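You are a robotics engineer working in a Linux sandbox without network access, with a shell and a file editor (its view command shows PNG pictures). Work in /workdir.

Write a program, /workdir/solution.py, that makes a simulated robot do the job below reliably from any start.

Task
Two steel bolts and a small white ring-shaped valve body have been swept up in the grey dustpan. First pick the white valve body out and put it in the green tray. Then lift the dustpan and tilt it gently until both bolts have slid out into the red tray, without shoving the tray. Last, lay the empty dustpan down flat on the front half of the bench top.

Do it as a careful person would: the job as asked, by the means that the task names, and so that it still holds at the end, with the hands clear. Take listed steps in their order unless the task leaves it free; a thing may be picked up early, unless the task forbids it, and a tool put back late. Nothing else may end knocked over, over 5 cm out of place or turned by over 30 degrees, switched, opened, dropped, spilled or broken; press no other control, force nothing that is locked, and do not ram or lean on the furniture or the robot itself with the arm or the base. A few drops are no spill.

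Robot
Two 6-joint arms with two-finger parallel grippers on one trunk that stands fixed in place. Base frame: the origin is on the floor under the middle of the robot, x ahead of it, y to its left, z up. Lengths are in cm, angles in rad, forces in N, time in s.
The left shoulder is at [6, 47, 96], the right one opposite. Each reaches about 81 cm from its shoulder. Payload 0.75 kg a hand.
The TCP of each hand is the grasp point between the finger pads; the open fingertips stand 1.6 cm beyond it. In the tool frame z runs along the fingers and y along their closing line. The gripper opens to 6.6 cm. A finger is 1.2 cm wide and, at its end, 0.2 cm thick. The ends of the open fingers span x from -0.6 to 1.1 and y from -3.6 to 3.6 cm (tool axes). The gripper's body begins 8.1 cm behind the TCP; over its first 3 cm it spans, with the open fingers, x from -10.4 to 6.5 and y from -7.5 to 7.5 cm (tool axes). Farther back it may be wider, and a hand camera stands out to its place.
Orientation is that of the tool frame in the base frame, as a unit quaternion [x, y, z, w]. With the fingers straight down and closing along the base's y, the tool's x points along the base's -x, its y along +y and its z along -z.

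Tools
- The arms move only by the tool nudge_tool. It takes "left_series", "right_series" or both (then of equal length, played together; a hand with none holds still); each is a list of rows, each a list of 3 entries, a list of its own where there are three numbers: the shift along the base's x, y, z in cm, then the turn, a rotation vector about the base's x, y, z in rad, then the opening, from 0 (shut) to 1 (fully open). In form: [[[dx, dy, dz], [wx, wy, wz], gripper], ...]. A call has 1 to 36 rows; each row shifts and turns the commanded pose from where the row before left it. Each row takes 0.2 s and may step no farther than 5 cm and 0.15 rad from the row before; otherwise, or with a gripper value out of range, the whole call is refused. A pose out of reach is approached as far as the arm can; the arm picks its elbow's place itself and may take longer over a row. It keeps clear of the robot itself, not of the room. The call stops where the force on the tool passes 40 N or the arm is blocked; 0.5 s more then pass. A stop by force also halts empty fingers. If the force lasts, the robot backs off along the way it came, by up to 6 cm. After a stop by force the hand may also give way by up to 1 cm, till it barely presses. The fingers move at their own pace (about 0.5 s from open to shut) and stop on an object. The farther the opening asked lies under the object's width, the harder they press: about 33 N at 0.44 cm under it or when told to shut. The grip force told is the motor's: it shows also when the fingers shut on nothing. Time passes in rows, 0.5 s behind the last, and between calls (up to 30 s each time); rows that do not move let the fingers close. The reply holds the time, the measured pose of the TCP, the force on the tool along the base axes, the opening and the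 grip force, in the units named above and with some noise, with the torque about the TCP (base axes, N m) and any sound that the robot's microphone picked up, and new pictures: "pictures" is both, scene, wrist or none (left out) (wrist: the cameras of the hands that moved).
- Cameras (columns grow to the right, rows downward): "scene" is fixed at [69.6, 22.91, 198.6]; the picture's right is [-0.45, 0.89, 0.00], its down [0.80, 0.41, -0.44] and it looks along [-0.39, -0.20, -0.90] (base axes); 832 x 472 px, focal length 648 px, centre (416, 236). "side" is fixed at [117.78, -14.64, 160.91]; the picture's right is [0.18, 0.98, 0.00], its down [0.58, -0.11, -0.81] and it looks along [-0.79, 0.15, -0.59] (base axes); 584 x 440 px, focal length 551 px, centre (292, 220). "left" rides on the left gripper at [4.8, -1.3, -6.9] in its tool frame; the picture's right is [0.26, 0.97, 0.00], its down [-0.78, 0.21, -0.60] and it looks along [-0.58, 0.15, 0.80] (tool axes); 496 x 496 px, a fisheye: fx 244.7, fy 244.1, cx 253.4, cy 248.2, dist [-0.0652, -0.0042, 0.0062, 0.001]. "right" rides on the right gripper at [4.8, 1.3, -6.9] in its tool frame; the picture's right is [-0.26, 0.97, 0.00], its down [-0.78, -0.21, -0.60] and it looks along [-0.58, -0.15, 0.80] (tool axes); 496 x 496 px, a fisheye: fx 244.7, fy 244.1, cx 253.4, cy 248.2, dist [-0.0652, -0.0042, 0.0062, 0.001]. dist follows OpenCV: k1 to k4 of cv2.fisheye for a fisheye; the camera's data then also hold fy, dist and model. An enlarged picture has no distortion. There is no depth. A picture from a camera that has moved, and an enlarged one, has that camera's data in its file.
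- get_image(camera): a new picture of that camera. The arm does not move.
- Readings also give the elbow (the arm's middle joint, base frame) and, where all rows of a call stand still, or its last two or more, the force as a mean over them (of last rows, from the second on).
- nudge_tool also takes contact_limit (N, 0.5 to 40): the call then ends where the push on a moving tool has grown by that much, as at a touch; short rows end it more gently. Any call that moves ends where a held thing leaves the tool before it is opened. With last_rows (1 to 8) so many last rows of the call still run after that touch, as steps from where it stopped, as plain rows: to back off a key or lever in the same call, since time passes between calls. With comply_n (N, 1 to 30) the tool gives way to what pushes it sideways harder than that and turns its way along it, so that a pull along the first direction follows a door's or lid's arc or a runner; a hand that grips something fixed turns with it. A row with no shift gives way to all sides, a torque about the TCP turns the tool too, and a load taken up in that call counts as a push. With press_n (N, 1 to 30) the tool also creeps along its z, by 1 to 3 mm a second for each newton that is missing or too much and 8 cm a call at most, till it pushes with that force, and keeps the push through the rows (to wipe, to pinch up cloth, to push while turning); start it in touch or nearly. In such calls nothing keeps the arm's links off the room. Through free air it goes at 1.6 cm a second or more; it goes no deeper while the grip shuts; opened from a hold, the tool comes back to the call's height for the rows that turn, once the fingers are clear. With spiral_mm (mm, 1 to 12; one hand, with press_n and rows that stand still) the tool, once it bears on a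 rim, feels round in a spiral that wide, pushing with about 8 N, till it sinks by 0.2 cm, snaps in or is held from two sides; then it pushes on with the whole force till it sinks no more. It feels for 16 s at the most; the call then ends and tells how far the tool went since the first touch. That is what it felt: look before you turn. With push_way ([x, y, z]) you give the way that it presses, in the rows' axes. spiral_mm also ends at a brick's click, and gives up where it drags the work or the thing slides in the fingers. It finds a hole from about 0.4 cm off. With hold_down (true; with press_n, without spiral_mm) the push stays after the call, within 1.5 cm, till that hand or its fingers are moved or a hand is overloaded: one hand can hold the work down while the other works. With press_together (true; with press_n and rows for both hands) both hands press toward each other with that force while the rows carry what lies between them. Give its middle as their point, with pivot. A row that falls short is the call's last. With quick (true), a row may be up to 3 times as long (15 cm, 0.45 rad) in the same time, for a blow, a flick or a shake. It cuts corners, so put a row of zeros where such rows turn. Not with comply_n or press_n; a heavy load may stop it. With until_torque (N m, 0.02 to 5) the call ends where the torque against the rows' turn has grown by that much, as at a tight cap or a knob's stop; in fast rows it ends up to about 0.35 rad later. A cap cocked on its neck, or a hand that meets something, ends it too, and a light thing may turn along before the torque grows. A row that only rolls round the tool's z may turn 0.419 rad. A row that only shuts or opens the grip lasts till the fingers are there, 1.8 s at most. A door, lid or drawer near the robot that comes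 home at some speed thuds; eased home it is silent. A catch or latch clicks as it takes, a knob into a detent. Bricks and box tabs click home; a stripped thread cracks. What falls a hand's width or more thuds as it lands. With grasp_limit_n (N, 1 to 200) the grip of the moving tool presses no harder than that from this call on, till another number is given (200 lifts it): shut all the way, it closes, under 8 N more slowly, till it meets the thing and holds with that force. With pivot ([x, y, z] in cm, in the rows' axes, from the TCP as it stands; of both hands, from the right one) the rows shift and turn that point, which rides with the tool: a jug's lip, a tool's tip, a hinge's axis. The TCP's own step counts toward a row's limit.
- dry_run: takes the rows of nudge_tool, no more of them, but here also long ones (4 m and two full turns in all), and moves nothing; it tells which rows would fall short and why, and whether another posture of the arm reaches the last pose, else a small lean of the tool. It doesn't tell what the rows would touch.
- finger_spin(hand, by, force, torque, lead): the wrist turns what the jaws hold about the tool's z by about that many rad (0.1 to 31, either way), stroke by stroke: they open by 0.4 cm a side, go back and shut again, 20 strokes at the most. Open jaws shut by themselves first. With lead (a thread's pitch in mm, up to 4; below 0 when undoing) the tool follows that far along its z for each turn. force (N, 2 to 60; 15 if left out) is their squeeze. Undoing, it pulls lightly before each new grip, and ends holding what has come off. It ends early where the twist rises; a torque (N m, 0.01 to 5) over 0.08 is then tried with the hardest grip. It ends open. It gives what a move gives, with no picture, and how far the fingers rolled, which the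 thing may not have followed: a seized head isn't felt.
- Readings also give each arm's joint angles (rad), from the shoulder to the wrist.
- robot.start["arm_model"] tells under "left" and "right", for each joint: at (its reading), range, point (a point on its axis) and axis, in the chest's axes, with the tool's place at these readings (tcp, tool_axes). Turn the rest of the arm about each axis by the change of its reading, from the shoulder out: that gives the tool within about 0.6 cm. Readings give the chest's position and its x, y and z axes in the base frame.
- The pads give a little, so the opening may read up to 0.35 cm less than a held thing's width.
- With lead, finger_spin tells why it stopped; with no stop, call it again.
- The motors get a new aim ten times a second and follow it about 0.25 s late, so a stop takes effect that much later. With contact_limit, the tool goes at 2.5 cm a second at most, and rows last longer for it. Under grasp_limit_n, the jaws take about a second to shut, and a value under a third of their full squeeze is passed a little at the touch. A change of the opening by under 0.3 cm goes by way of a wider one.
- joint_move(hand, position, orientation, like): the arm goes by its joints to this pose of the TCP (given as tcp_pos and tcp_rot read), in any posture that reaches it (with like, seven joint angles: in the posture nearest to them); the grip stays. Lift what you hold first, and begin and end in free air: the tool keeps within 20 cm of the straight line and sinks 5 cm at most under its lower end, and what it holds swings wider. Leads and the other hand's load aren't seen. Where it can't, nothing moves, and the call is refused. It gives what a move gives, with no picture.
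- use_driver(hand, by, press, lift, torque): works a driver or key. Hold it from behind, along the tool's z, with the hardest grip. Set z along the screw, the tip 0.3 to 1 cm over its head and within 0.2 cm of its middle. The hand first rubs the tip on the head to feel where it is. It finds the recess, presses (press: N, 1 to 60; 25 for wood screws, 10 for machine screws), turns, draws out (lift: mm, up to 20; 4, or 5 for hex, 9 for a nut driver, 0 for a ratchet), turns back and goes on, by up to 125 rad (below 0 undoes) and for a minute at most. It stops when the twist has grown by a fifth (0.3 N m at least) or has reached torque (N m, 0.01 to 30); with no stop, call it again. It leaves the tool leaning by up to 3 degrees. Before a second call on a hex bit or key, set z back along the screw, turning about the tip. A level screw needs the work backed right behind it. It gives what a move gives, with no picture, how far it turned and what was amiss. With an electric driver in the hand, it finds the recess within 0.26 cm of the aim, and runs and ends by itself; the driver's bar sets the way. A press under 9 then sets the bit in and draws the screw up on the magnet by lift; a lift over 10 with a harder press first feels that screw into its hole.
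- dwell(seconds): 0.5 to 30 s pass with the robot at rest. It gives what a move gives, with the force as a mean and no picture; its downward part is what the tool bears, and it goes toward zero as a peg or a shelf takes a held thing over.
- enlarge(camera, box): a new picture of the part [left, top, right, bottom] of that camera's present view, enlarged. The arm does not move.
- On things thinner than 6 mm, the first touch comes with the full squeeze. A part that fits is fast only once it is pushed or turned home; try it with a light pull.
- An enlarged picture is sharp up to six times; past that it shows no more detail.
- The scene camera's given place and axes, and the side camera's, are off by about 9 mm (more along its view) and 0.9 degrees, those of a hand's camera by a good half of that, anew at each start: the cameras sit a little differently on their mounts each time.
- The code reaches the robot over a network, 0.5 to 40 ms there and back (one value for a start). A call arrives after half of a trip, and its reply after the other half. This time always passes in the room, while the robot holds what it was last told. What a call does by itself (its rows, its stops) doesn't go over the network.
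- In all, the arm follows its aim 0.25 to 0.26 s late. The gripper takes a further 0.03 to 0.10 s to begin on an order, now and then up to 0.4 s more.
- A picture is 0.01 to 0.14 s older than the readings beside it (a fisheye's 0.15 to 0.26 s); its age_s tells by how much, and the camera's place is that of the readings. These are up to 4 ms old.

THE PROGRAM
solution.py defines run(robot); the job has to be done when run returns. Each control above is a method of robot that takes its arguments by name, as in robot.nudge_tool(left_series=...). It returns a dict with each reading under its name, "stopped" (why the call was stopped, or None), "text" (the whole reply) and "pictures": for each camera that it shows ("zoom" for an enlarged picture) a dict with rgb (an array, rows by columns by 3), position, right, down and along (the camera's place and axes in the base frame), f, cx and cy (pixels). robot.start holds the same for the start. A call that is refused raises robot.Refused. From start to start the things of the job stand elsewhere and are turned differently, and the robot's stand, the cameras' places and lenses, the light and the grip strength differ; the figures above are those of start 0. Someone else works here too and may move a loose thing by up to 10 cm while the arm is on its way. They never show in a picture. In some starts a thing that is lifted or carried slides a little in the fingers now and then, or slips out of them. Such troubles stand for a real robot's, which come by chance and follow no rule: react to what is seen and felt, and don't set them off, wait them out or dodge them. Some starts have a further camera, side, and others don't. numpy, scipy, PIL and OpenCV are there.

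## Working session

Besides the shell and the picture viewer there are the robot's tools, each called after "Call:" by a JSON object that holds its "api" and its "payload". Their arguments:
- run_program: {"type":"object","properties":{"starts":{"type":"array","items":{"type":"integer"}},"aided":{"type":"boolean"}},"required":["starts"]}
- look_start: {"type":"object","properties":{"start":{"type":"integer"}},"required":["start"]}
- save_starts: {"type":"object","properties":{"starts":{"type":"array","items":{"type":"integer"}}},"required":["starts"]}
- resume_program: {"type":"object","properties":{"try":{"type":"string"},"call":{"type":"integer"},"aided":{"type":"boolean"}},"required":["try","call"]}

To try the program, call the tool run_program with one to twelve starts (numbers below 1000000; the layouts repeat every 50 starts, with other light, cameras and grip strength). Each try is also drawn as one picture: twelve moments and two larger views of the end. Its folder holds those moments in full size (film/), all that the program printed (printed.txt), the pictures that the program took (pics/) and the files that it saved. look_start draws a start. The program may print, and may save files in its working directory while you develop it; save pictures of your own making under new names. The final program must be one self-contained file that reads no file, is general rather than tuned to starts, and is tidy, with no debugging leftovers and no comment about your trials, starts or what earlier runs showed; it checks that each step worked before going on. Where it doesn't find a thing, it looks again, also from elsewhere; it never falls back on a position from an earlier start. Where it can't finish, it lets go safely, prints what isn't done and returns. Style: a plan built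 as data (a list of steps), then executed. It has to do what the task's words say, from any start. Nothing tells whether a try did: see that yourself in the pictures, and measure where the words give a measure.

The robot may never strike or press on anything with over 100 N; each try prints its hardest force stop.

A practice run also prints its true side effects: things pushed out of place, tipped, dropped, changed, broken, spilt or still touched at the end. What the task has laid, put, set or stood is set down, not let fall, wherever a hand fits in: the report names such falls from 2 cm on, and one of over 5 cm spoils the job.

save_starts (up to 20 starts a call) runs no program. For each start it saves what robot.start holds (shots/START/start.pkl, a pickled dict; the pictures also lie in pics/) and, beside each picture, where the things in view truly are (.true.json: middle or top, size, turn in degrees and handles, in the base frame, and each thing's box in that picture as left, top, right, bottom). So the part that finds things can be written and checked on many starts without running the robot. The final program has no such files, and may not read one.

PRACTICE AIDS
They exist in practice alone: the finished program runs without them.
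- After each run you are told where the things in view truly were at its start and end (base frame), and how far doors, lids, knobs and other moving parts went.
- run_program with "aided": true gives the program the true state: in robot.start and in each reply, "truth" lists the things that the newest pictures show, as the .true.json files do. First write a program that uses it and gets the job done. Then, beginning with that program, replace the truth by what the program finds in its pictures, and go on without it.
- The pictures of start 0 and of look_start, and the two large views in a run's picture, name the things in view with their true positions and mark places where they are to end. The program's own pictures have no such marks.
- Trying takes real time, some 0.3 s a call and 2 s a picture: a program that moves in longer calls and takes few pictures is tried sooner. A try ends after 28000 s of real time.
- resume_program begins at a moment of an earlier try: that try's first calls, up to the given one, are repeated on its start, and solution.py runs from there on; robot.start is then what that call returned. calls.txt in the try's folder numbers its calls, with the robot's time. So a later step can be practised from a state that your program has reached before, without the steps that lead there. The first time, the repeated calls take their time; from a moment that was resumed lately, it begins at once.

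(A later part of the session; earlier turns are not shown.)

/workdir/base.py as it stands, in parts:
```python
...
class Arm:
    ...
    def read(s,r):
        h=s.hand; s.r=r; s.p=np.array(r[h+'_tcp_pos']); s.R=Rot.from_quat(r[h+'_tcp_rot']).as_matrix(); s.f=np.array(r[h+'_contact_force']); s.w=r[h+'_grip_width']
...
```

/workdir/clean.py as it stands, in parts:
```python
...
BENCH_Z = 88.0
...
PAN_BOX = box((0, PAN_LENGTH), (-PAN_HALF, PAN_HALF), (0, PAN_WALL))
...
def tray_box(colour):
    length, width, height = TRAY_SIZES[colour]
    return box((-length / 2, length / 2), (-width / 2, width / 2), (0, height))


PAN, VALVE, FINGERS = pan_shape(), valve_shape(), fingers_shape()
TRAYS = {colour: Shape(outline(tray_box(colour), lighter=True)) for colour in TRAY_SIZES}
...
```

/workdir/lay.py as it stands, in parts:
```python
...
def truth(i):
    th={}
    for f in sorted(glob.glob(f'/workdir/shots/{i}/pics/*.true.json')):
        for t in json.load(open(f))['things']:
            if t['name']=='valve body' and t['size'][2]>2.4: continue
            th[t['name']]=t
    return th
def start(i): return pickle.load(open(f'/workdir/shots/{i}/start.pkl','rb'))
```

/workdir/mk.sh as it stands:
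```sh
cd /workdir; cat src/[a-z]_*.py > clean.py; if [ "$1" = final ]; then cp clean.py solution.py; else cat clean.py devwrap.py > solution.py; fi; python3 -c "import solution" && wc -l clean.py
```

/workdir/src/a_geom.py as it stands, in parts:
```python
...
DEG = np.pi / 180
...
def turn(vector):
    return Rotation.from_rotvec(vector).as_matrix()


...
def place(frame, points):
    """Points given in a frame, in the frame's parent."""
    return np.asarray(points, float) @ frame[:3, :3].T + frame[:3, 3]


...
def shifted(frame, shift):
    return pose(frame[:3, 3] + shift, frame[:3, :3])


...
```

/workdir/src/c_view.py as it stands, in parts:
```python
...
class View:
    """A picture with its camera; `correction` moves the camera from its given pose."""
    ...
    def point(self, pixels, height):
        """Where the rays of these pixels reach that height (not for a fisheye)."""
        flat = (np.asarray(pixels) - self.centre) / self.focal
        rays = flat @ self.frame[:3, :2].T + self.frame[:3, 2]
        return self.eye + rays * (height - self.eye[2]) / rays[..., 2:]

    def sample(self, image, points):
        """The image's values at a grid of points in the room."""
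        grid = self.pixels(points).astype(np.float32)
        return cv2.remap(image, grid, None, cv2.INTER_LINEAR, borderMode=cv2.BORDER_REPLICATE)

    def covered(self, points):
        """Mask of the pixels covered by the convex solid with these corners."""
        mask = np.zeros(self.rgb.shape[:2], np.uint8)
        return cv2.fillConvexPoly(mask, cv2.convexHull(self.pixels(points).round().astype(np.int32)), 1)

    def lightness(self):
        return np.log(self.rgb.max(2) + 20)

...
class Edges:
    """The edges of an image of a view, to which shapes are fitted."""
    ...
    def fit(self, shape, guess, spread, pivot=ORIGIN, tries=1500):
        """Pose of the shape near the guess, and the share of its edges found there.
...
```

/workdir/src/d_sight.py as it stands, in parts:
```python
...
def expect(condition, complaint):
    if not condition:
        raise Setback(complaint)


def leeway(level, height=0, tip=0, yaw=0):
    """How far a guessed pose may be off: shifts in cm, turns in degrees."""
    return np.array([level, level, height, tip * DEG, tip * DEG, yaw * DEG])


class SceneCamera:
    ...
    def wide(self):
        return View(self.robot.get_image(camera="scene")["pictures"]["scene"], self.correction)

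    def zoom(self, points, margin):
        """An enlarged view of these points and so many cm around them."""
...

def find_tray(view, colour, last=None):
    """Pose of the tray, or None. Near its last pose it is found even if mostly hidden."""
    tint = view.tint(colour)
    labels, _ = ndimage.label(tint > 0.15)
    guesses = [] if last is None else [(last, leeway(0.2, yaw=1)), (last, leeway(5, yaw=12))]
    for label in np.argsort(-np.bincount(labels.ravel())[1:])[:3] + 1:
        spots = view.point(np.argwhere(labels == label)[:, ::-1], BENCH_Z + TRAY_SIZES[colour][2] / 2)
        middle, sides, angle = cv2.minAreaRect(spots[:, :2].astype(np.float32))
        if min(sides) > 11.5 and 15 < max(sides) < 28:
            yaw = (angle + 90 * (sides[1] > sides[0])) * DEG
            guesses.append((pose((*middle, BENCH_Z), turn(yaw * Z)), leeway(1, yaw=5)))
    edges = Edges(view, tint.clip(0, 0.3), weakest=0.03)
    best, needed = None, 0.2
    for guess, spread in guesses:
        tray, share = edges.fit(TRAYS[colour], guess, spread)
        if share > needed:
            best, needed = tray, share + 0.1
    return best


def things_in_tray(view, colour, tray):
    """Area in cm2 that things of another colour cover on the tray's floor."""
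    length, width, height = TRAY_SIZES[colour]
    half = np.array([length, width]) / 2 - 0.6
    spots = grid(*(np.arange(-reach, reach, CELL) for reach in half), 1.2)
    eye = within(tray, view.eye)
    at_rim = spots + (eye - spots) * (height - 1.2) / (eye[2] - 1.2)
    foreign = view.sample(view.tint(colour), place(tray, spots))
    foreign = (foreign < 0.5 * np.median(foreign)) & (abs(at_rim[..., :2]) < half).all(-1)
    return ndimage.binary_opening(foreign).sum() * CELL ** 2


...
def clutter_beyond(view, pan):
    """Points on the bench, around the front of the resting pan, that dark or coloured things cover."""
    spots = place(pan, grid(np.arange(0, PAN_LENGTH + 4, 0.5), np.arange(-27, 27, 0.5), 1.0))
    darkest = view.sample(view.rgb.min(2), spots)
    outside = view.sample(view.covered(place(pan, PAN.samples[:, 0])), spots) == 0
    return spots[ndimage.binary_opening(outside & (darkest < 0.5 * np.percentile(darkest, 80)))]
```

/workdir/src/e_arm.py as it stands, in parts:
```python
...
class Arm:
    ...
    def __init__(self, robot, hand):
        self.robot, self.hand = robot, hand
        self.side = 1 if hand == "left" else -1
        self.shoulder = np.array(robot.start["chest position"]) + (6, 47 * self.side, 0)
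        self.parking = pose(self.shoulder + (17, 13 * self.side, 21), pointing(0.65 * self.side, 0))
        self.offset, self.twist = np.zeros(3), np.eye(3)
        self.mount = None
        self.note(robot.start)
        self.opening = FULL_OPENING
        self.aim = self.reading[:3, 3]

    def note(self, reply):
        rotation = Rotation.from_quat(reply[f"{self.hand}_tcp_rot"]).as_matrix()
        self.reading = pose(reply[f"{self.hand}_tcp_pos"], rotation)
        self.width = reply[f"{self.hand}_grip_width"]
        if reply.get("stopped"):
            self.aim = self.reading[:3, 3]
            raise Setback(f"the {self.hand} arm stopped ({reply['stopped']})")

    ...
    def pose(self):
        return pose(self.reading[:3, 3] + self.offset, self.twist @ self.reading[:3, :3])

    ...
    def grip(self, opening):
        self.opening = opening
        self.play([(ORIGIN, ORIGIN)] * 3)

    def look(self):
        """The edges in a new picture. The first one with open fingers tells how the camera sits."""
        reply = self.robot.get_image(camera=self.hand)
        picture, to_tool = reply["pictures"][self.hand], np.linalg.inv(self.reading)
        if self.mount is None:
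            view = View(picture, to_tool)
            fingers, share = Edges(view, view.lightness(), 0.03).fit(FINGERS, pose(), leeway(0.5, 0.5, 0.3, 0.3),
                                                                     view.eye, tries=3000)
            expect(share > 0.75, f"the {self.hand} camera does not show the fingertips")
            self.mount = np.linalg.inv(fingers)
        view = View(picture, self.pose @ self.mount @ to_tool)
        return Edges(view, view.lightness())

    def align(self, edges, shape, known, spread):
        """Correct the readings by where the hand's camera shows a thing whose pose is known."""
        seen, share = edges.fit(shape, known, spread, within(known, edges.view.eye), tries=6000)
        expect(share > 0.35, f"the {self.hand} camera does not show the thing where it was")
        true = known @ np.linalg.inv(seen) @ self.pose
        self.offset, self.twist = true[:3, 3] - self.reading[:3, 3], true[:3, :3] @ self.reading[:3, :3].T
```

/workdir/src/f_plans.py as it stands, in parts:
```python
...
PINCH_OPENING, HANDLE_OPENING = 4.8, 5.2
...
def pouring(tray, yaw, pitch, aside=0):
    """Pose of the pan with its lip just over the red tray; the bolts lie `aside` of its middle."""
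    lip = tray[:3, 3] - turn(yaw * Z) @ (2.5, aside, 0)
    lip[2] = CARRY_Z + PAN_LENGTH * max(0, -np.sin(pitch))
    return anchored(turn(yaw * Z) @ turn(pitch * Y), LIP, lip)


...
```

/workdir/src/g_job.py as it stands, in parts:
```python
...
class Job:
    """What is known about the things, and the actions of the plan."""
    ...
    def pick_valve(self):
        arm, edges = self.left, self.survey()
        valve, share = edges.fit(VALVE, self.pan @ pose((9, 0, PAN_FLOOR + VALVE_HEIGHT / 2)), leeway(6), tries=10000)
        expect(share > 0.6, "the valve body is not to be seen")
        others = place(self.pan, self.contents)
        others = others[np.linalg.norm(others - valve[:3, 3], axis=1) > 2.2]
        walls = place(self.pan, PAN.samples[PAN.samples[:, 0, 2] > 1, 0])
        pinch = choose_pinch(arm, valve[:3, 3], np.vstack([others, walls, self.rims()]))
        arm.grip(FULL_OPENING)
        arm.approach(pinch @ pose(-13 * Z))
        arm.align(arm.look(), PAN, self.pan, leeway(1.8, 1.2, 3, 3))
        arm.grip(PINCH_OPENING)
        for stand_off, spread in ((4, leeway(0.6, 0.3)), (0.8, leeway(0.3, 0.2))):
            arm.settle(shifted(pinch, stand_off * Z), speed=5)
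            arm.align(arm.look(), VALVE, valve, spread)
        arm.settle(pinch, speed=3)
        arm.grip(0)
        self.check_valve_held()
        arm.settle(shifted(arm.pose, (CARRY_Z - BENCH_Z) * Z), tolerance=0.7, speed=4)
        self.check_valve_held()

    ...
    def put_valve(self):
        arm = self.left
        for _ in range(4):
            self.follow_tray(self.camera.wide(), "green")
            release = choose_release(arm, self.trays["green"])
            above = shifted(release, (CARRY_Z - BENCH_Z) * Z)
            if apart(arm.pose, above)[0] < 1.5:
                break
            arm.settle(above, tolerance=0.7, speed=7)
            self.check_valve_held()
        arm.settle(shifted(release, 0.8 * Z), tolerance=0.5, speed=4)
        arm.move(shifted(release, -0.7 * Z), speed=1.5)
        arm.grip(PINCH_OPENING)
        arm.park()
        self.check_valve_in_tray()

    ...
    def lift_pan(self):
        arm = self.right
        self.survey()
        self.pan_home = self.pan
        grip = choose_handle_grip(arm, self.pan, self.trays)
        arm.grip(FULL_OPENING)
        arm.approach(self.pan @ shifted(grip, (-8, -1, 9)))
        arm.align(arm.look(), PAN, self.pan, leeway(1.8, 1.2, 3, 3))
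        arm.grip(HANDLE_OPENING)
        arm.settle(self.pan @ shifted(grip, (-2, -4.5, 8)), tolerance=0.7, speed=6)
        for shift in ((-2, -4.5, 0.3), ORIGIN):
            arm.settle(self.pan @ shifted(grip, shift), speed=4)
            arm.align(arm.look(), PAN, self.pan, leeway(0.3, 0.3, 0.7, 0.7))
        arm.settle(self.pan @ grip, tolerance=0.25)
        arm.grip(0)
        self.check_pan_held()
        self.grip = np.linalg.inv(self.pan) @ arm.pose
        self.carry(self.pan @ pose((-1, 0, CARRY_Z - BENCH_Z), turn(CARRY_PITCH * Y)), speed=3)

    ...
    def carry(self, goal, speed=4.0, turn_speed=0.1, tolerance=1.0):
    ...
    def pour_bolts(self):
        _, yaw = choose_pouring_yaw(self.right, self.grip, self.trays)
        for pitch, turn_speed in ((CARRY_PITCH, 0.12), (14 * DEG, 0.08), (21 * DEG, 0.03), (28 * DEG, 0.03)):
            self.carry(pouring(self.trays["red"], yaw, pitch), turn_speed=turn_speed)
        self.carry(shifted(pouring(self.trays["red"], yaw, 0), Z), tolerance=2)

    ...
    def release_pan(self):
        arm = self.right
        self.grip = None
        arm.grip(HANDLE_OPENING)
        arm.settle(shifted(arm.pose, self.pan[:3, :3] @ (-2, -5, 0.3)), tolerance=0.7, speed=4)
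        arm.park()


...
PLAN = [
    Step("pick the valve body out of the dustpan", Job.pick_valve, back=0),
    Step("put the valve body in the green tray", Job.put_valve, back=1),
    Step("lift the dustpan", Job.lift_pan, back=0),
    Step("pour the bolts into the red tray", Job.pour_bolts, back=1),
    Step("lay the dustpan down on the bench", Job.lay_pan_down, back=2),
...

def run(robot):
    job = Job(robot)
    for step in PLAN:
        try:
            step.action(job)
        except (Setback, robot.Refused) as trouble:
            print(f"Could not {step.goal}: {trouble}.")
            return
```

```bash
cd /workdir; python3 - <<'E'
import re
s=open('src/e_arm.py').read()
a=s.index('    def look(self):'); b=s.index('    def align(')
s=s[:a]+'''    def find_mount(self, picture):
        """Tell from the open fingertips how the camera sits on the hand."""
        view = View(picture, np.linalg.inv(self.reading))
        edges = Edges(view, view.lightness(), weakest=0.03)
        fingers, share = edges.fit(FINGERS, pose(), leeway(0.5, 0.5, 0.3, 0.3), view.eye, tries=3000)
        return np.linalg.inv(fingers) if share > 0.75 else None

    def look(self):
        picture = self.robot.get_image(camera=self.hand)["pictures"][self.hand]
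        if self.mount is None:
            self.mount = self.find_mount(picture)
        expect(self.mount is not None, f"the {self.hand} camera does not show the fingertips")
        view = View(picture, self.pose @ self.mount @ np.linalg.inv(self.reading))
        return Edges(view, view.lightness())

'''+s[b:]
s=s.replace('''        self.mount = None
        self.note(robot.start)
''','''        self.note(robot.start)
        self.mount = self.find_mount(robot.start["pictures"][hand])
''')
open('src/e_arm.py','w').write(s)
s=open('src/d_sight.py').read()
a=s.index('def find_tray'); b=s.index('def things_in_tray')
s=s[:a]+'''def find_tray(view, colour, last=None):
    """Pose of the tray, or None. Near its last pose it is found even if mostly hidden."""
    tint, corners = view.tint(colour), tray_box(colour)
    labels, _ = ndimage.label(tint > 0.15)
    guesses = [] if last is None else [(last, leeway(0.2, yaw=1)), (last, leeway(5, yaw=12))]
    for label in np.argsort(-np.bincount(labels.ravel())[1:])[:3] + 1:
        spots = view.point(np.argwhere(labels == label)[:, ::-1], BENCH_Z + corners[:, 2].mean())
        middle, sides, angle = cv2.minAreaRect(spots[:, :2].astype(np.float32))
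        if min(sides) > 11.5 and 15 < max(sides) < 28:
            yaw = (angle + 90 * (sides[1] > sides[0])) * DEG
            guesses.append((pose((*middle, BENCH_Z), turn(yaw * Z)), leeway(1, yaw=5)))
    edges = Edges(view, tint.clip(0, 0.3), weakest=0.03)
    for guess, spread in guesses:
        tray, share = edges.fit(TRAYS[colour], guess, spread)
        inside = labels[view.covered(place(tray, corners * (1.06, 1.08, 1))) & (labels > 0)]
        if share > (0.2 if guess is last else 0.6) and len(inside) > 0.97 * np.isin(labels, np.unique(inside)).sum():
            return tray
    return None


'''+s[b:]
s=s.replace("view.sample(view.covered(place(pan, PAN.samples[:, 0])), spots) == 0","view.sample(np.uint8(view.covered(place(pan, PAN.samples[:, 0]))), spots) == 0")
open('src/d_sight.py','w').write(s)
s=open('src/c_view.py').read()
s=s.replace("astype(np.int32)), 1)\n","astype(np.int32)), 1) > 0\n")
open('src/c_view.py','w').write(s)
s=open('src/g_job.py').read()
s=s.replace("(-8, -1, 9)","(-9, -6, 8.5)").replace("shifted(release, -0.7 * Z)","shifted(release, -0.2 * Z)").replace("(0.8, leeway(0.3, 0.2))","(1.5, leeway(0.3, 0.2))").replace("(4, leeway(0.6, 0.3))","(5, leeway(0.6, 0.3))")
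s=s.replace('''        self.carry(shifted(pouring(self.trays["red"], yaw, 0), Z), tolerance=2)''','''        self.carry(shifted(pouring(self.trays["red"], yaw, 0), 3 * Z), tolerance=3)''')
s=s[:s.index('def run(')]+'''def run(robot):
    job = Job(robot)
    index = setbacks = 0
    while index < len(PLAN):
        step = PLAN[index]
        try:
            step.action(job)
            index += 1
        except (Setback, robot.Refused) as trouble:
            print(f"Could not {step.goal}: {trouble}.")
            job.camera.wide()
            job.camera.zoom(place(job.pan, PAN_BOX), 10)
            setbacks += 1
            index -= step.back
            if setbacks > 2 or job.grip is not None:
                return
            if job.right.pose[2, 3] < 100:
                job.release_pan()
            job.left.grip(PINCH_OPENING)
'''
open('src/g_job.py','w').write(s)
E
sh mk.sh; cat > t1.py <<'E'
from dev import *
bad=0
for i in range(40):
    s=start(i); v=View(s['pictures']['scene']); th=truth(i)
    for c,n,k in(('red','scrap tray',90),('green','passed tray',0)):
        t=find_tray(v,c)
        if t is None or np.linalg.norm(t[:2,3]-th[n]['centre'][:2])>4.5: print(i,c,t)
E
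python3 t1.py
```

```text
857 clean.py
2 green None
18 red None
20 red None
22 green None
```

Call:
{"api": "run_program", "payload": {"starts": [1,2,4,15,21,23], "aided": true}}

```text
start 1: the program ran to its end; ended at 24 s after 22 calls; force stops 0; side effects: none; picture: runs/013_start1/film.png
truly, at the start (base frame, cm): valve body middle [42.7, 7.0, 89.5], turned -90.0 degrees; passed tray middle [40.0, 34.6, 90.0], turned -131.0 degrees; dustpan middle [38.9, -1.0, 91.2], turned 0.0 degrees; scrap tray middle [52.4, -33.9, 90.2], turned 94.0 degrees; bolt middle [42.7, 2.0, 89.2], turned -90.0 degrees; bolt middle [42.7, -4.0, 89.2], turned -90.0 degrees; bench top top [50.0, 15.0, 88.0], turned -90.0 degrees
truly, at the end (base frame, cm): valve body middle [42.7, 7.0, 89.5], turned -90.0 degrees; passed tray middle [40.0, 34.6, 90.0], turned -131.0 degrees; dustpan middle [38.9, -1.0, 91.2], turned 0.0 degrees; scrap tray middle [52.4, -33.9, 90.2], turned 94.0 degrees; bolt middle [42.7, 2.0, 89.2], turned -90.0 degrees; bolt middle [42.7, -4.0, 89.2], turned -90.0 degrees; bench top top [50.0, 15.0, 88.0], turned -90.0 degrees

start 2: the program ran to its end; ended at 23 s after 22 calls; force stops 0; side effects: none; picture: runs/013_start2/film.png
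truly, at the start (base frame, cm): valve body middle [47.7, 12.0, 89.5], turned -90.0 degrees; passed tray middle [53.6, 43.3, 90.0], turned -95.0 degrees; dustpan middle [43.9, 4.0, 91.2], turned 0.0 degrees; scrap tray middle [50.7, -20.3, 90.2], turned -95.0 degrees; bolt middle [47.7, 7.0, 89.2], turned -90.0 degrees; bolt middle [47.7, 1.0, 89.2], turned -90.0 degrees; bench top top [55.0, 20.0, 88.0], turned -90.0 degrees
truly, at the end (base frame, cm): valve body middle [47.7, 12.0, 89.5], turned -90.0 degrees; passed tray middle [53.6, 43.3, 90.0], turned -95.0 degrees; dustpan middle [43.9, 4.0, 91.2], turned 0.0 degrees; scrap tray middle [50.7, -20.3, 90.2], turned -95.0 degrees; bolt middle [47.7, 7.0, 89.2], turned -90.0 degrees; bolt middle [47.7, 1.0, 89.2], turned -90.0 degrees; bench top top [55.0, 20.0, 88.0], turned -90.0 degrees

start 4: the program ran to its end; ended at 24 s after 22 calls; force stops 0; side effects: none; picture: runs/013_start4/film.png
truly, at the start (base frame, cm): valve body middle [52.7, 2.0, 89.5], turned -90.0 degrees; passed tray middle [50.3, 22.4, 90.0], turned 78.0 degrees; dustpan middle [48.9, -6.0, 91.2], turned 0.0 degrees; scrap tray middle [55.8, -31.5, 90.2], turned 54.0 degrees; bolt middle [52.7, -3.0, 89.2], turned -90.0 degrees; bolt middle [52.7, -9.0, 89.2], turned -90.0 degrees; bench top top [60.0, 10.0, 88.0], turned -90.0 degrees
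truly, at the end (base frame, cm): valve body middle [52.7, 2.0, 89.5], turned -90.0 degrees; passed tray middle [50.3, 22.4, 90.0], turned 78.0 degrees; dustpan middle [48.9, -6.0, 91.2], turned 0.0 degrees; scrap tray middle [55.8, -31.5, 90.2], turned 54.0 degrees; bolt middle [52.7, -3.0, 89.2], turned -90.0 degrees; bolt middle [52.7, -9.0, 89.2], turned -90.0 degrees; bench top top [60.0, 10.0, 88.0], turned -90.0 degrees

start 15: the program ran to its end; ended at 232 s after 136 calls; force stops 2, the hardest at 40 N; side effects: none; picture: runs/013_start15/film.png
truly, at the start (base frame, cm): valve body middle [37.7, -3.0, 89.5], turned -90.0 degrees; passed tray middle [38.9, 20.3, 90.0], turned -110.0 degrees; dustpan middle [33.9, -11.0, 91.2], turned 0.0 degrees; scrap tray middle [47.3, -40.2, 90.2], turned 0.0 degrees; bolt middle [37.7, -8.0, 89.2], turned -90.0 degrees; bolt middle [37.7, -14.0, 89.2], turned -90.0 degrees; bench top top [45.0, 5.0, 88.0], turned -90.0 degrees; right press button middle [66.2, 48.4, 94.5], slid to -0.0 (shut 0.0, open 0.4); valve body middle [60.5, -31.0, 89.5], turned -73.0 degrees; sealing screw middle [71.7, 33.0, 113.8], turned to 0.0 degrees (shut 0.0, open 1980.0); press ram middle [72.0, 55.0, 104.5], slid to -0.0 (shut 0.0, open 6.0); left press button middle [66.2, 61.6, 94.5], slid to -0.0 (shut 0.0, open 0.4); connector housing middle [59.8, -14.8, 89.1], turned -87.0 degrees
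truly, at the end (base frame, cm): valve body middle [39.0, 20.5, 89.4], turned -18.0 degrees; passed tray middle [38.8, 20.4, 90.0], turned -110.0 degrees; dustpan middle [35.3, -13.6, 91.2], turned -1.0 degrees; scrap tray middle [47.7, -40.3, 90.2], turned 1.0 degrees; bolt middle [49.9, -40.1, 89.2], turned -147.0 degrees; bolt middle [48.6, -46.7, 88.9], turned 165.0 degrees; bench top top [45.0, 5.0, 88.0], turned -90.0 degrees; sponge middle [57.0, -58.0, 89.6]; nail brush middle [57.0, -67.0, 89.7], turned 5.0 degrees
truly, parts that move: right press button slides from 0 (shut) to 4 (open) mm: -0 at the start, -0 to -0 on the way, -0 at the end; sealing screw turns from 0 (shut) to 1980 (open) degrees: 0 at the start, 0 to 0 on the way, 0 at the end; press ram slides from 0 (shut) to 60 (open) mm: -0 at the start, -0 to -0 on the way, -0 at the end; left press button slides from 0 (shut) to 4 (open) mm: -0 at the start, -0 to -0 on the way, -0 at the end; kitchen scale tare button slides from 0 (shut) to 2 (open) mm: -0 at the start, -0 to -0 on the way, -0 at the end; seal test button slides from 0 (shut) to 4 (open) mm: -0 at the start, -0 to -0 on the way, -0 at the end; pressure plate slides from 0 (shut) to 52 (open) mm: 0 at the start, 0 to 0 on the way, 0 at the end

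start 21: the program ran to its end; ended at 26 s after 22 calls; force stops 0; side effects: none; picture: runs/013_start21/film.png
truly, at the start (base frame, cm): valve body middle [52.7, 12.0, 89.5], turned -90.0 degrees; passed tray middle [48.5, 41.2, 90.0], turned 145.0 degrees; dustpan middle [48.9, 4.0, 91.2], turned 0.0 degrees; scrap tray middle [61.5, -24.3, 90.2], turned 174.0 degrees; bolt middle [52.7, 7.0, 89.2], turned -90.0 degrees; bolt middle [52.7, 1.0, 89.2], turned -90.0 degrees; bench top top [60.0, 20.0, 88.0], turned -90.0 degrees
truly, at the end (base frame, cm): valve body middle [52.7, 12.0, 89.5], turned -90.0 degrees; passed tray middle [48.5, 41.2, 90.0], turned 145.0 degrees; dustpan middle [48.9, 4.0, 91.2], turned 0.0 degrees; scrap tray middle [61.5, -24.3, 90.2], turned 174.0 degrees; bolt middle [52.7, 7.0, 89.2], turned -90.0 degrees; bolt middle [52.7, 1.0, 89.2], turned -90.0 degrees; bench top top [60.0, 20.0, 88.0], turned -90.0 degrees

start 23: the program ran to its end; ended at 163 s after 92 calls; force stops 0; side effects: none; picture: runs/013_start23/film.png
truly, at the start (base frame, cm): valve body middle [37.7, -3.0, 89.5], turned -90.0 degrees; passed tray middle [36.5, 21.9, 90.0], turned 133.0 degrees; dustpan middle [33.9, -11.0, 91.2], turned 0.0 degrees; scrap tray middle [34.7, -53.9, 90.2], turned 119.0 degrees; bolt middle [37.7, -8.0, 89.2], turned -90.0 degrees; bolt middle [37.7, -14.0, 89.2], turned -90.0 degrees; bench top top [45.0, 5.0, 88.0], turned -90.0 degrees; right press button middle [66.2, 48.4, 94.5], slid to -0.0 (shut 0.0, open 0.4); sealing screw middle [71.7, 33.0, 113.8], turned to 0.0 degrees (shut 0.0, open 1980.0); press ram middle [72.0, 55.0, 104.5], slid to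 -0.0 (shut 0.0, open 6.0); left press button middle [66.2, 61.6, 94.5], slid to -0.0 (shut 0.0, open 0.4)
truly, at the end (base frame, cm): valve body middle [36.8, 21.6, 89.4], turned -130.0 degrees; passed tray middle [37.3, 21.2, 90.0], turned 133.0 degrees; dustpan middle [34.2, -13.2, 91.2], turned 0.0 degrees; scrap tray middle [34.9, -54.8, 90.2], turned 117.0 degrees; bolt middle [35.9, -57.6, 88.9], turned -167.0 degrees; bolt middle [32.8, -61.3, 88.9], turned -151.0 degrees; bench top top [45.0, 5.0, 88.0], turned -90.0 degrees; sponge middle [57.0, -58.0, 89.6]; nail brush middle [57.0, -67.0, 89.7], turned 5.0 degrees
truly, parts that move: right press button slides from 0 (shut) to 4 (open) mm: -0 at the start, -0 to -0 on the way, -0 at the end; sealing screw turns from 0 (shut) to 1980 (open) degrees: 0 at the start, 0 to 0 on the way, 0 at the end; press ram slides from 0 (shut) to 60 (open) mm: -0 at the start, -0 to -0 on the way, -0 at the end; left press button slides from 0 (shut) to 4 (open) mm: -0 at the start, -0 to -0 on the way, -0 at the end; kitchen scale tare button slides from 0 (shut) to 2 (open) mm: -0 at the start, -0 to -0 on the way, -0 at the end
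```

```bash
cd /workdir; grep -E "Could not|==|None" runs/013_start*/printed.txt | cut -c1-220 | head -60; wc -l src/*.py
```

```text
runs/013_start1/printed.txt:== pick the valve body out of the dustpan
runs/013_start1/printed.txt:Could not pick the valve body out of the dustpan: it found no way there; nothing moved.
runs/013_start1/printed.txt:== pick the valve body out of the dustpan
runs/013_start1/printed.txt:Could not pick the valve body out of the dustpan: it found no way there; nothing moved.
runs/013_start1/printed.txt:== pick the valve body out of the dustpan
runs/013_start1/printed.txt:Could not pick the valve body out of the dustpan: it found no way there; nothing moved.
runs/013_start15/printed.txt:== pick the valve body out of the dustpan
runs/013_start15/printed.txt:== put the valve body in the green tray
runs/013_start15/printed.txt:== lift the dustpan
runs/013_start15/printed.txt:Could not lift the dustpan: the right arm stopped (stopped in row 3 (right hand): the force on the tool passed its limit at 40 N (the readings are from after the stop); the commanded pose is 
runs/013_start15/printed.txt:== lift the dustpan
runs/013_start15/printed.txt:Could not lift the dustpan: the right arm stopped (stopped in row 2 (right hand): the force on the tool passed its limit at 40 N (the readings are from after the stop); the commanded pose is 
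runs/013_start15/printed.txt:== lift the dustpan
runs/013_start15/printed.txt:== pour the bolts into the red tray
runs/013_start15/printed.txt:== lay the dustpan down on the bench
runs/013_start2/printed.txt:== pick the valve body out of the dustpan
runs/013_start2/printed.txt:Could not pick the valve body out of the dustpan: it found no way there; nothing moved.
runs/013_start2/printed.txt:== pick the valve body out of the dustpan
runs/013_start2/printed.txt:Could not pick the valve body out of the dustpan: it found no way there; nothing moved.
runs/013_start2/printed.txt:== pick the valve body out of the dustpan
runs/013_start2/printed.txt:Could not pick the valve body out of the dustpan: it found no way there; nothing moved.
runs/013_start21/printed.txt:== pick the valve body out of the dustpan
runs/013_start21/printed.txt:Could not pick the valve body out of the dustpan: it found no way there; nothing moved.
runs/013_start21/printed.txt:== pick the valve body out of the dustpan
runs/013_start21/printed.txt:Could not pick the valve body out of the dustpan: it found no way there; nothing moved.
runs/013_start21/printed.txt:== pick the valve body out of the dustpan
runs/013_start21/printed.txt:Could not pick the valve body out of the dustpan: it found no way there; nothing moved.
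runs/013_start23/printed.txt:== pick the valve body out of the dustpan
runs/013_start23/printed.txt:== put the valve body in the green tray
runs/013_start23/printed.txt:== lift the dustpan
runs/013_start23/printed.txt:== pour the bolts into the red tray
runs/013_start23/printed.txt:== lay the dustpan down on the bench
runs/013_start4/printed.txt:== pick the valve body out of the dustpan
runs/013_start4/printed.txt:Could not pick the valve body out of the dustpan: it found no way there; nothing moved.
runs/013_start4/printed.txt:== pick the valve body out of the dustpan
runs/013_start4/printed.txt:Could not pick the valve body out of the dustpan: it found no way there; nothing moved.
runs/013_start4/printed.txt:== pick the valve body out of the dustpan
runs/013_start4/printed.txt:Could not pick the valve body out of the dustpan: it found no way there; nothing moved.
   92 src/a_geom.py
  110 src/b_shapes.py
  160 src/c_view.py
   82 src/d_sight.py
  144 src/e_arm.py
   81 src/f_plans.py
  188 src/g_job.py
  857 total
```

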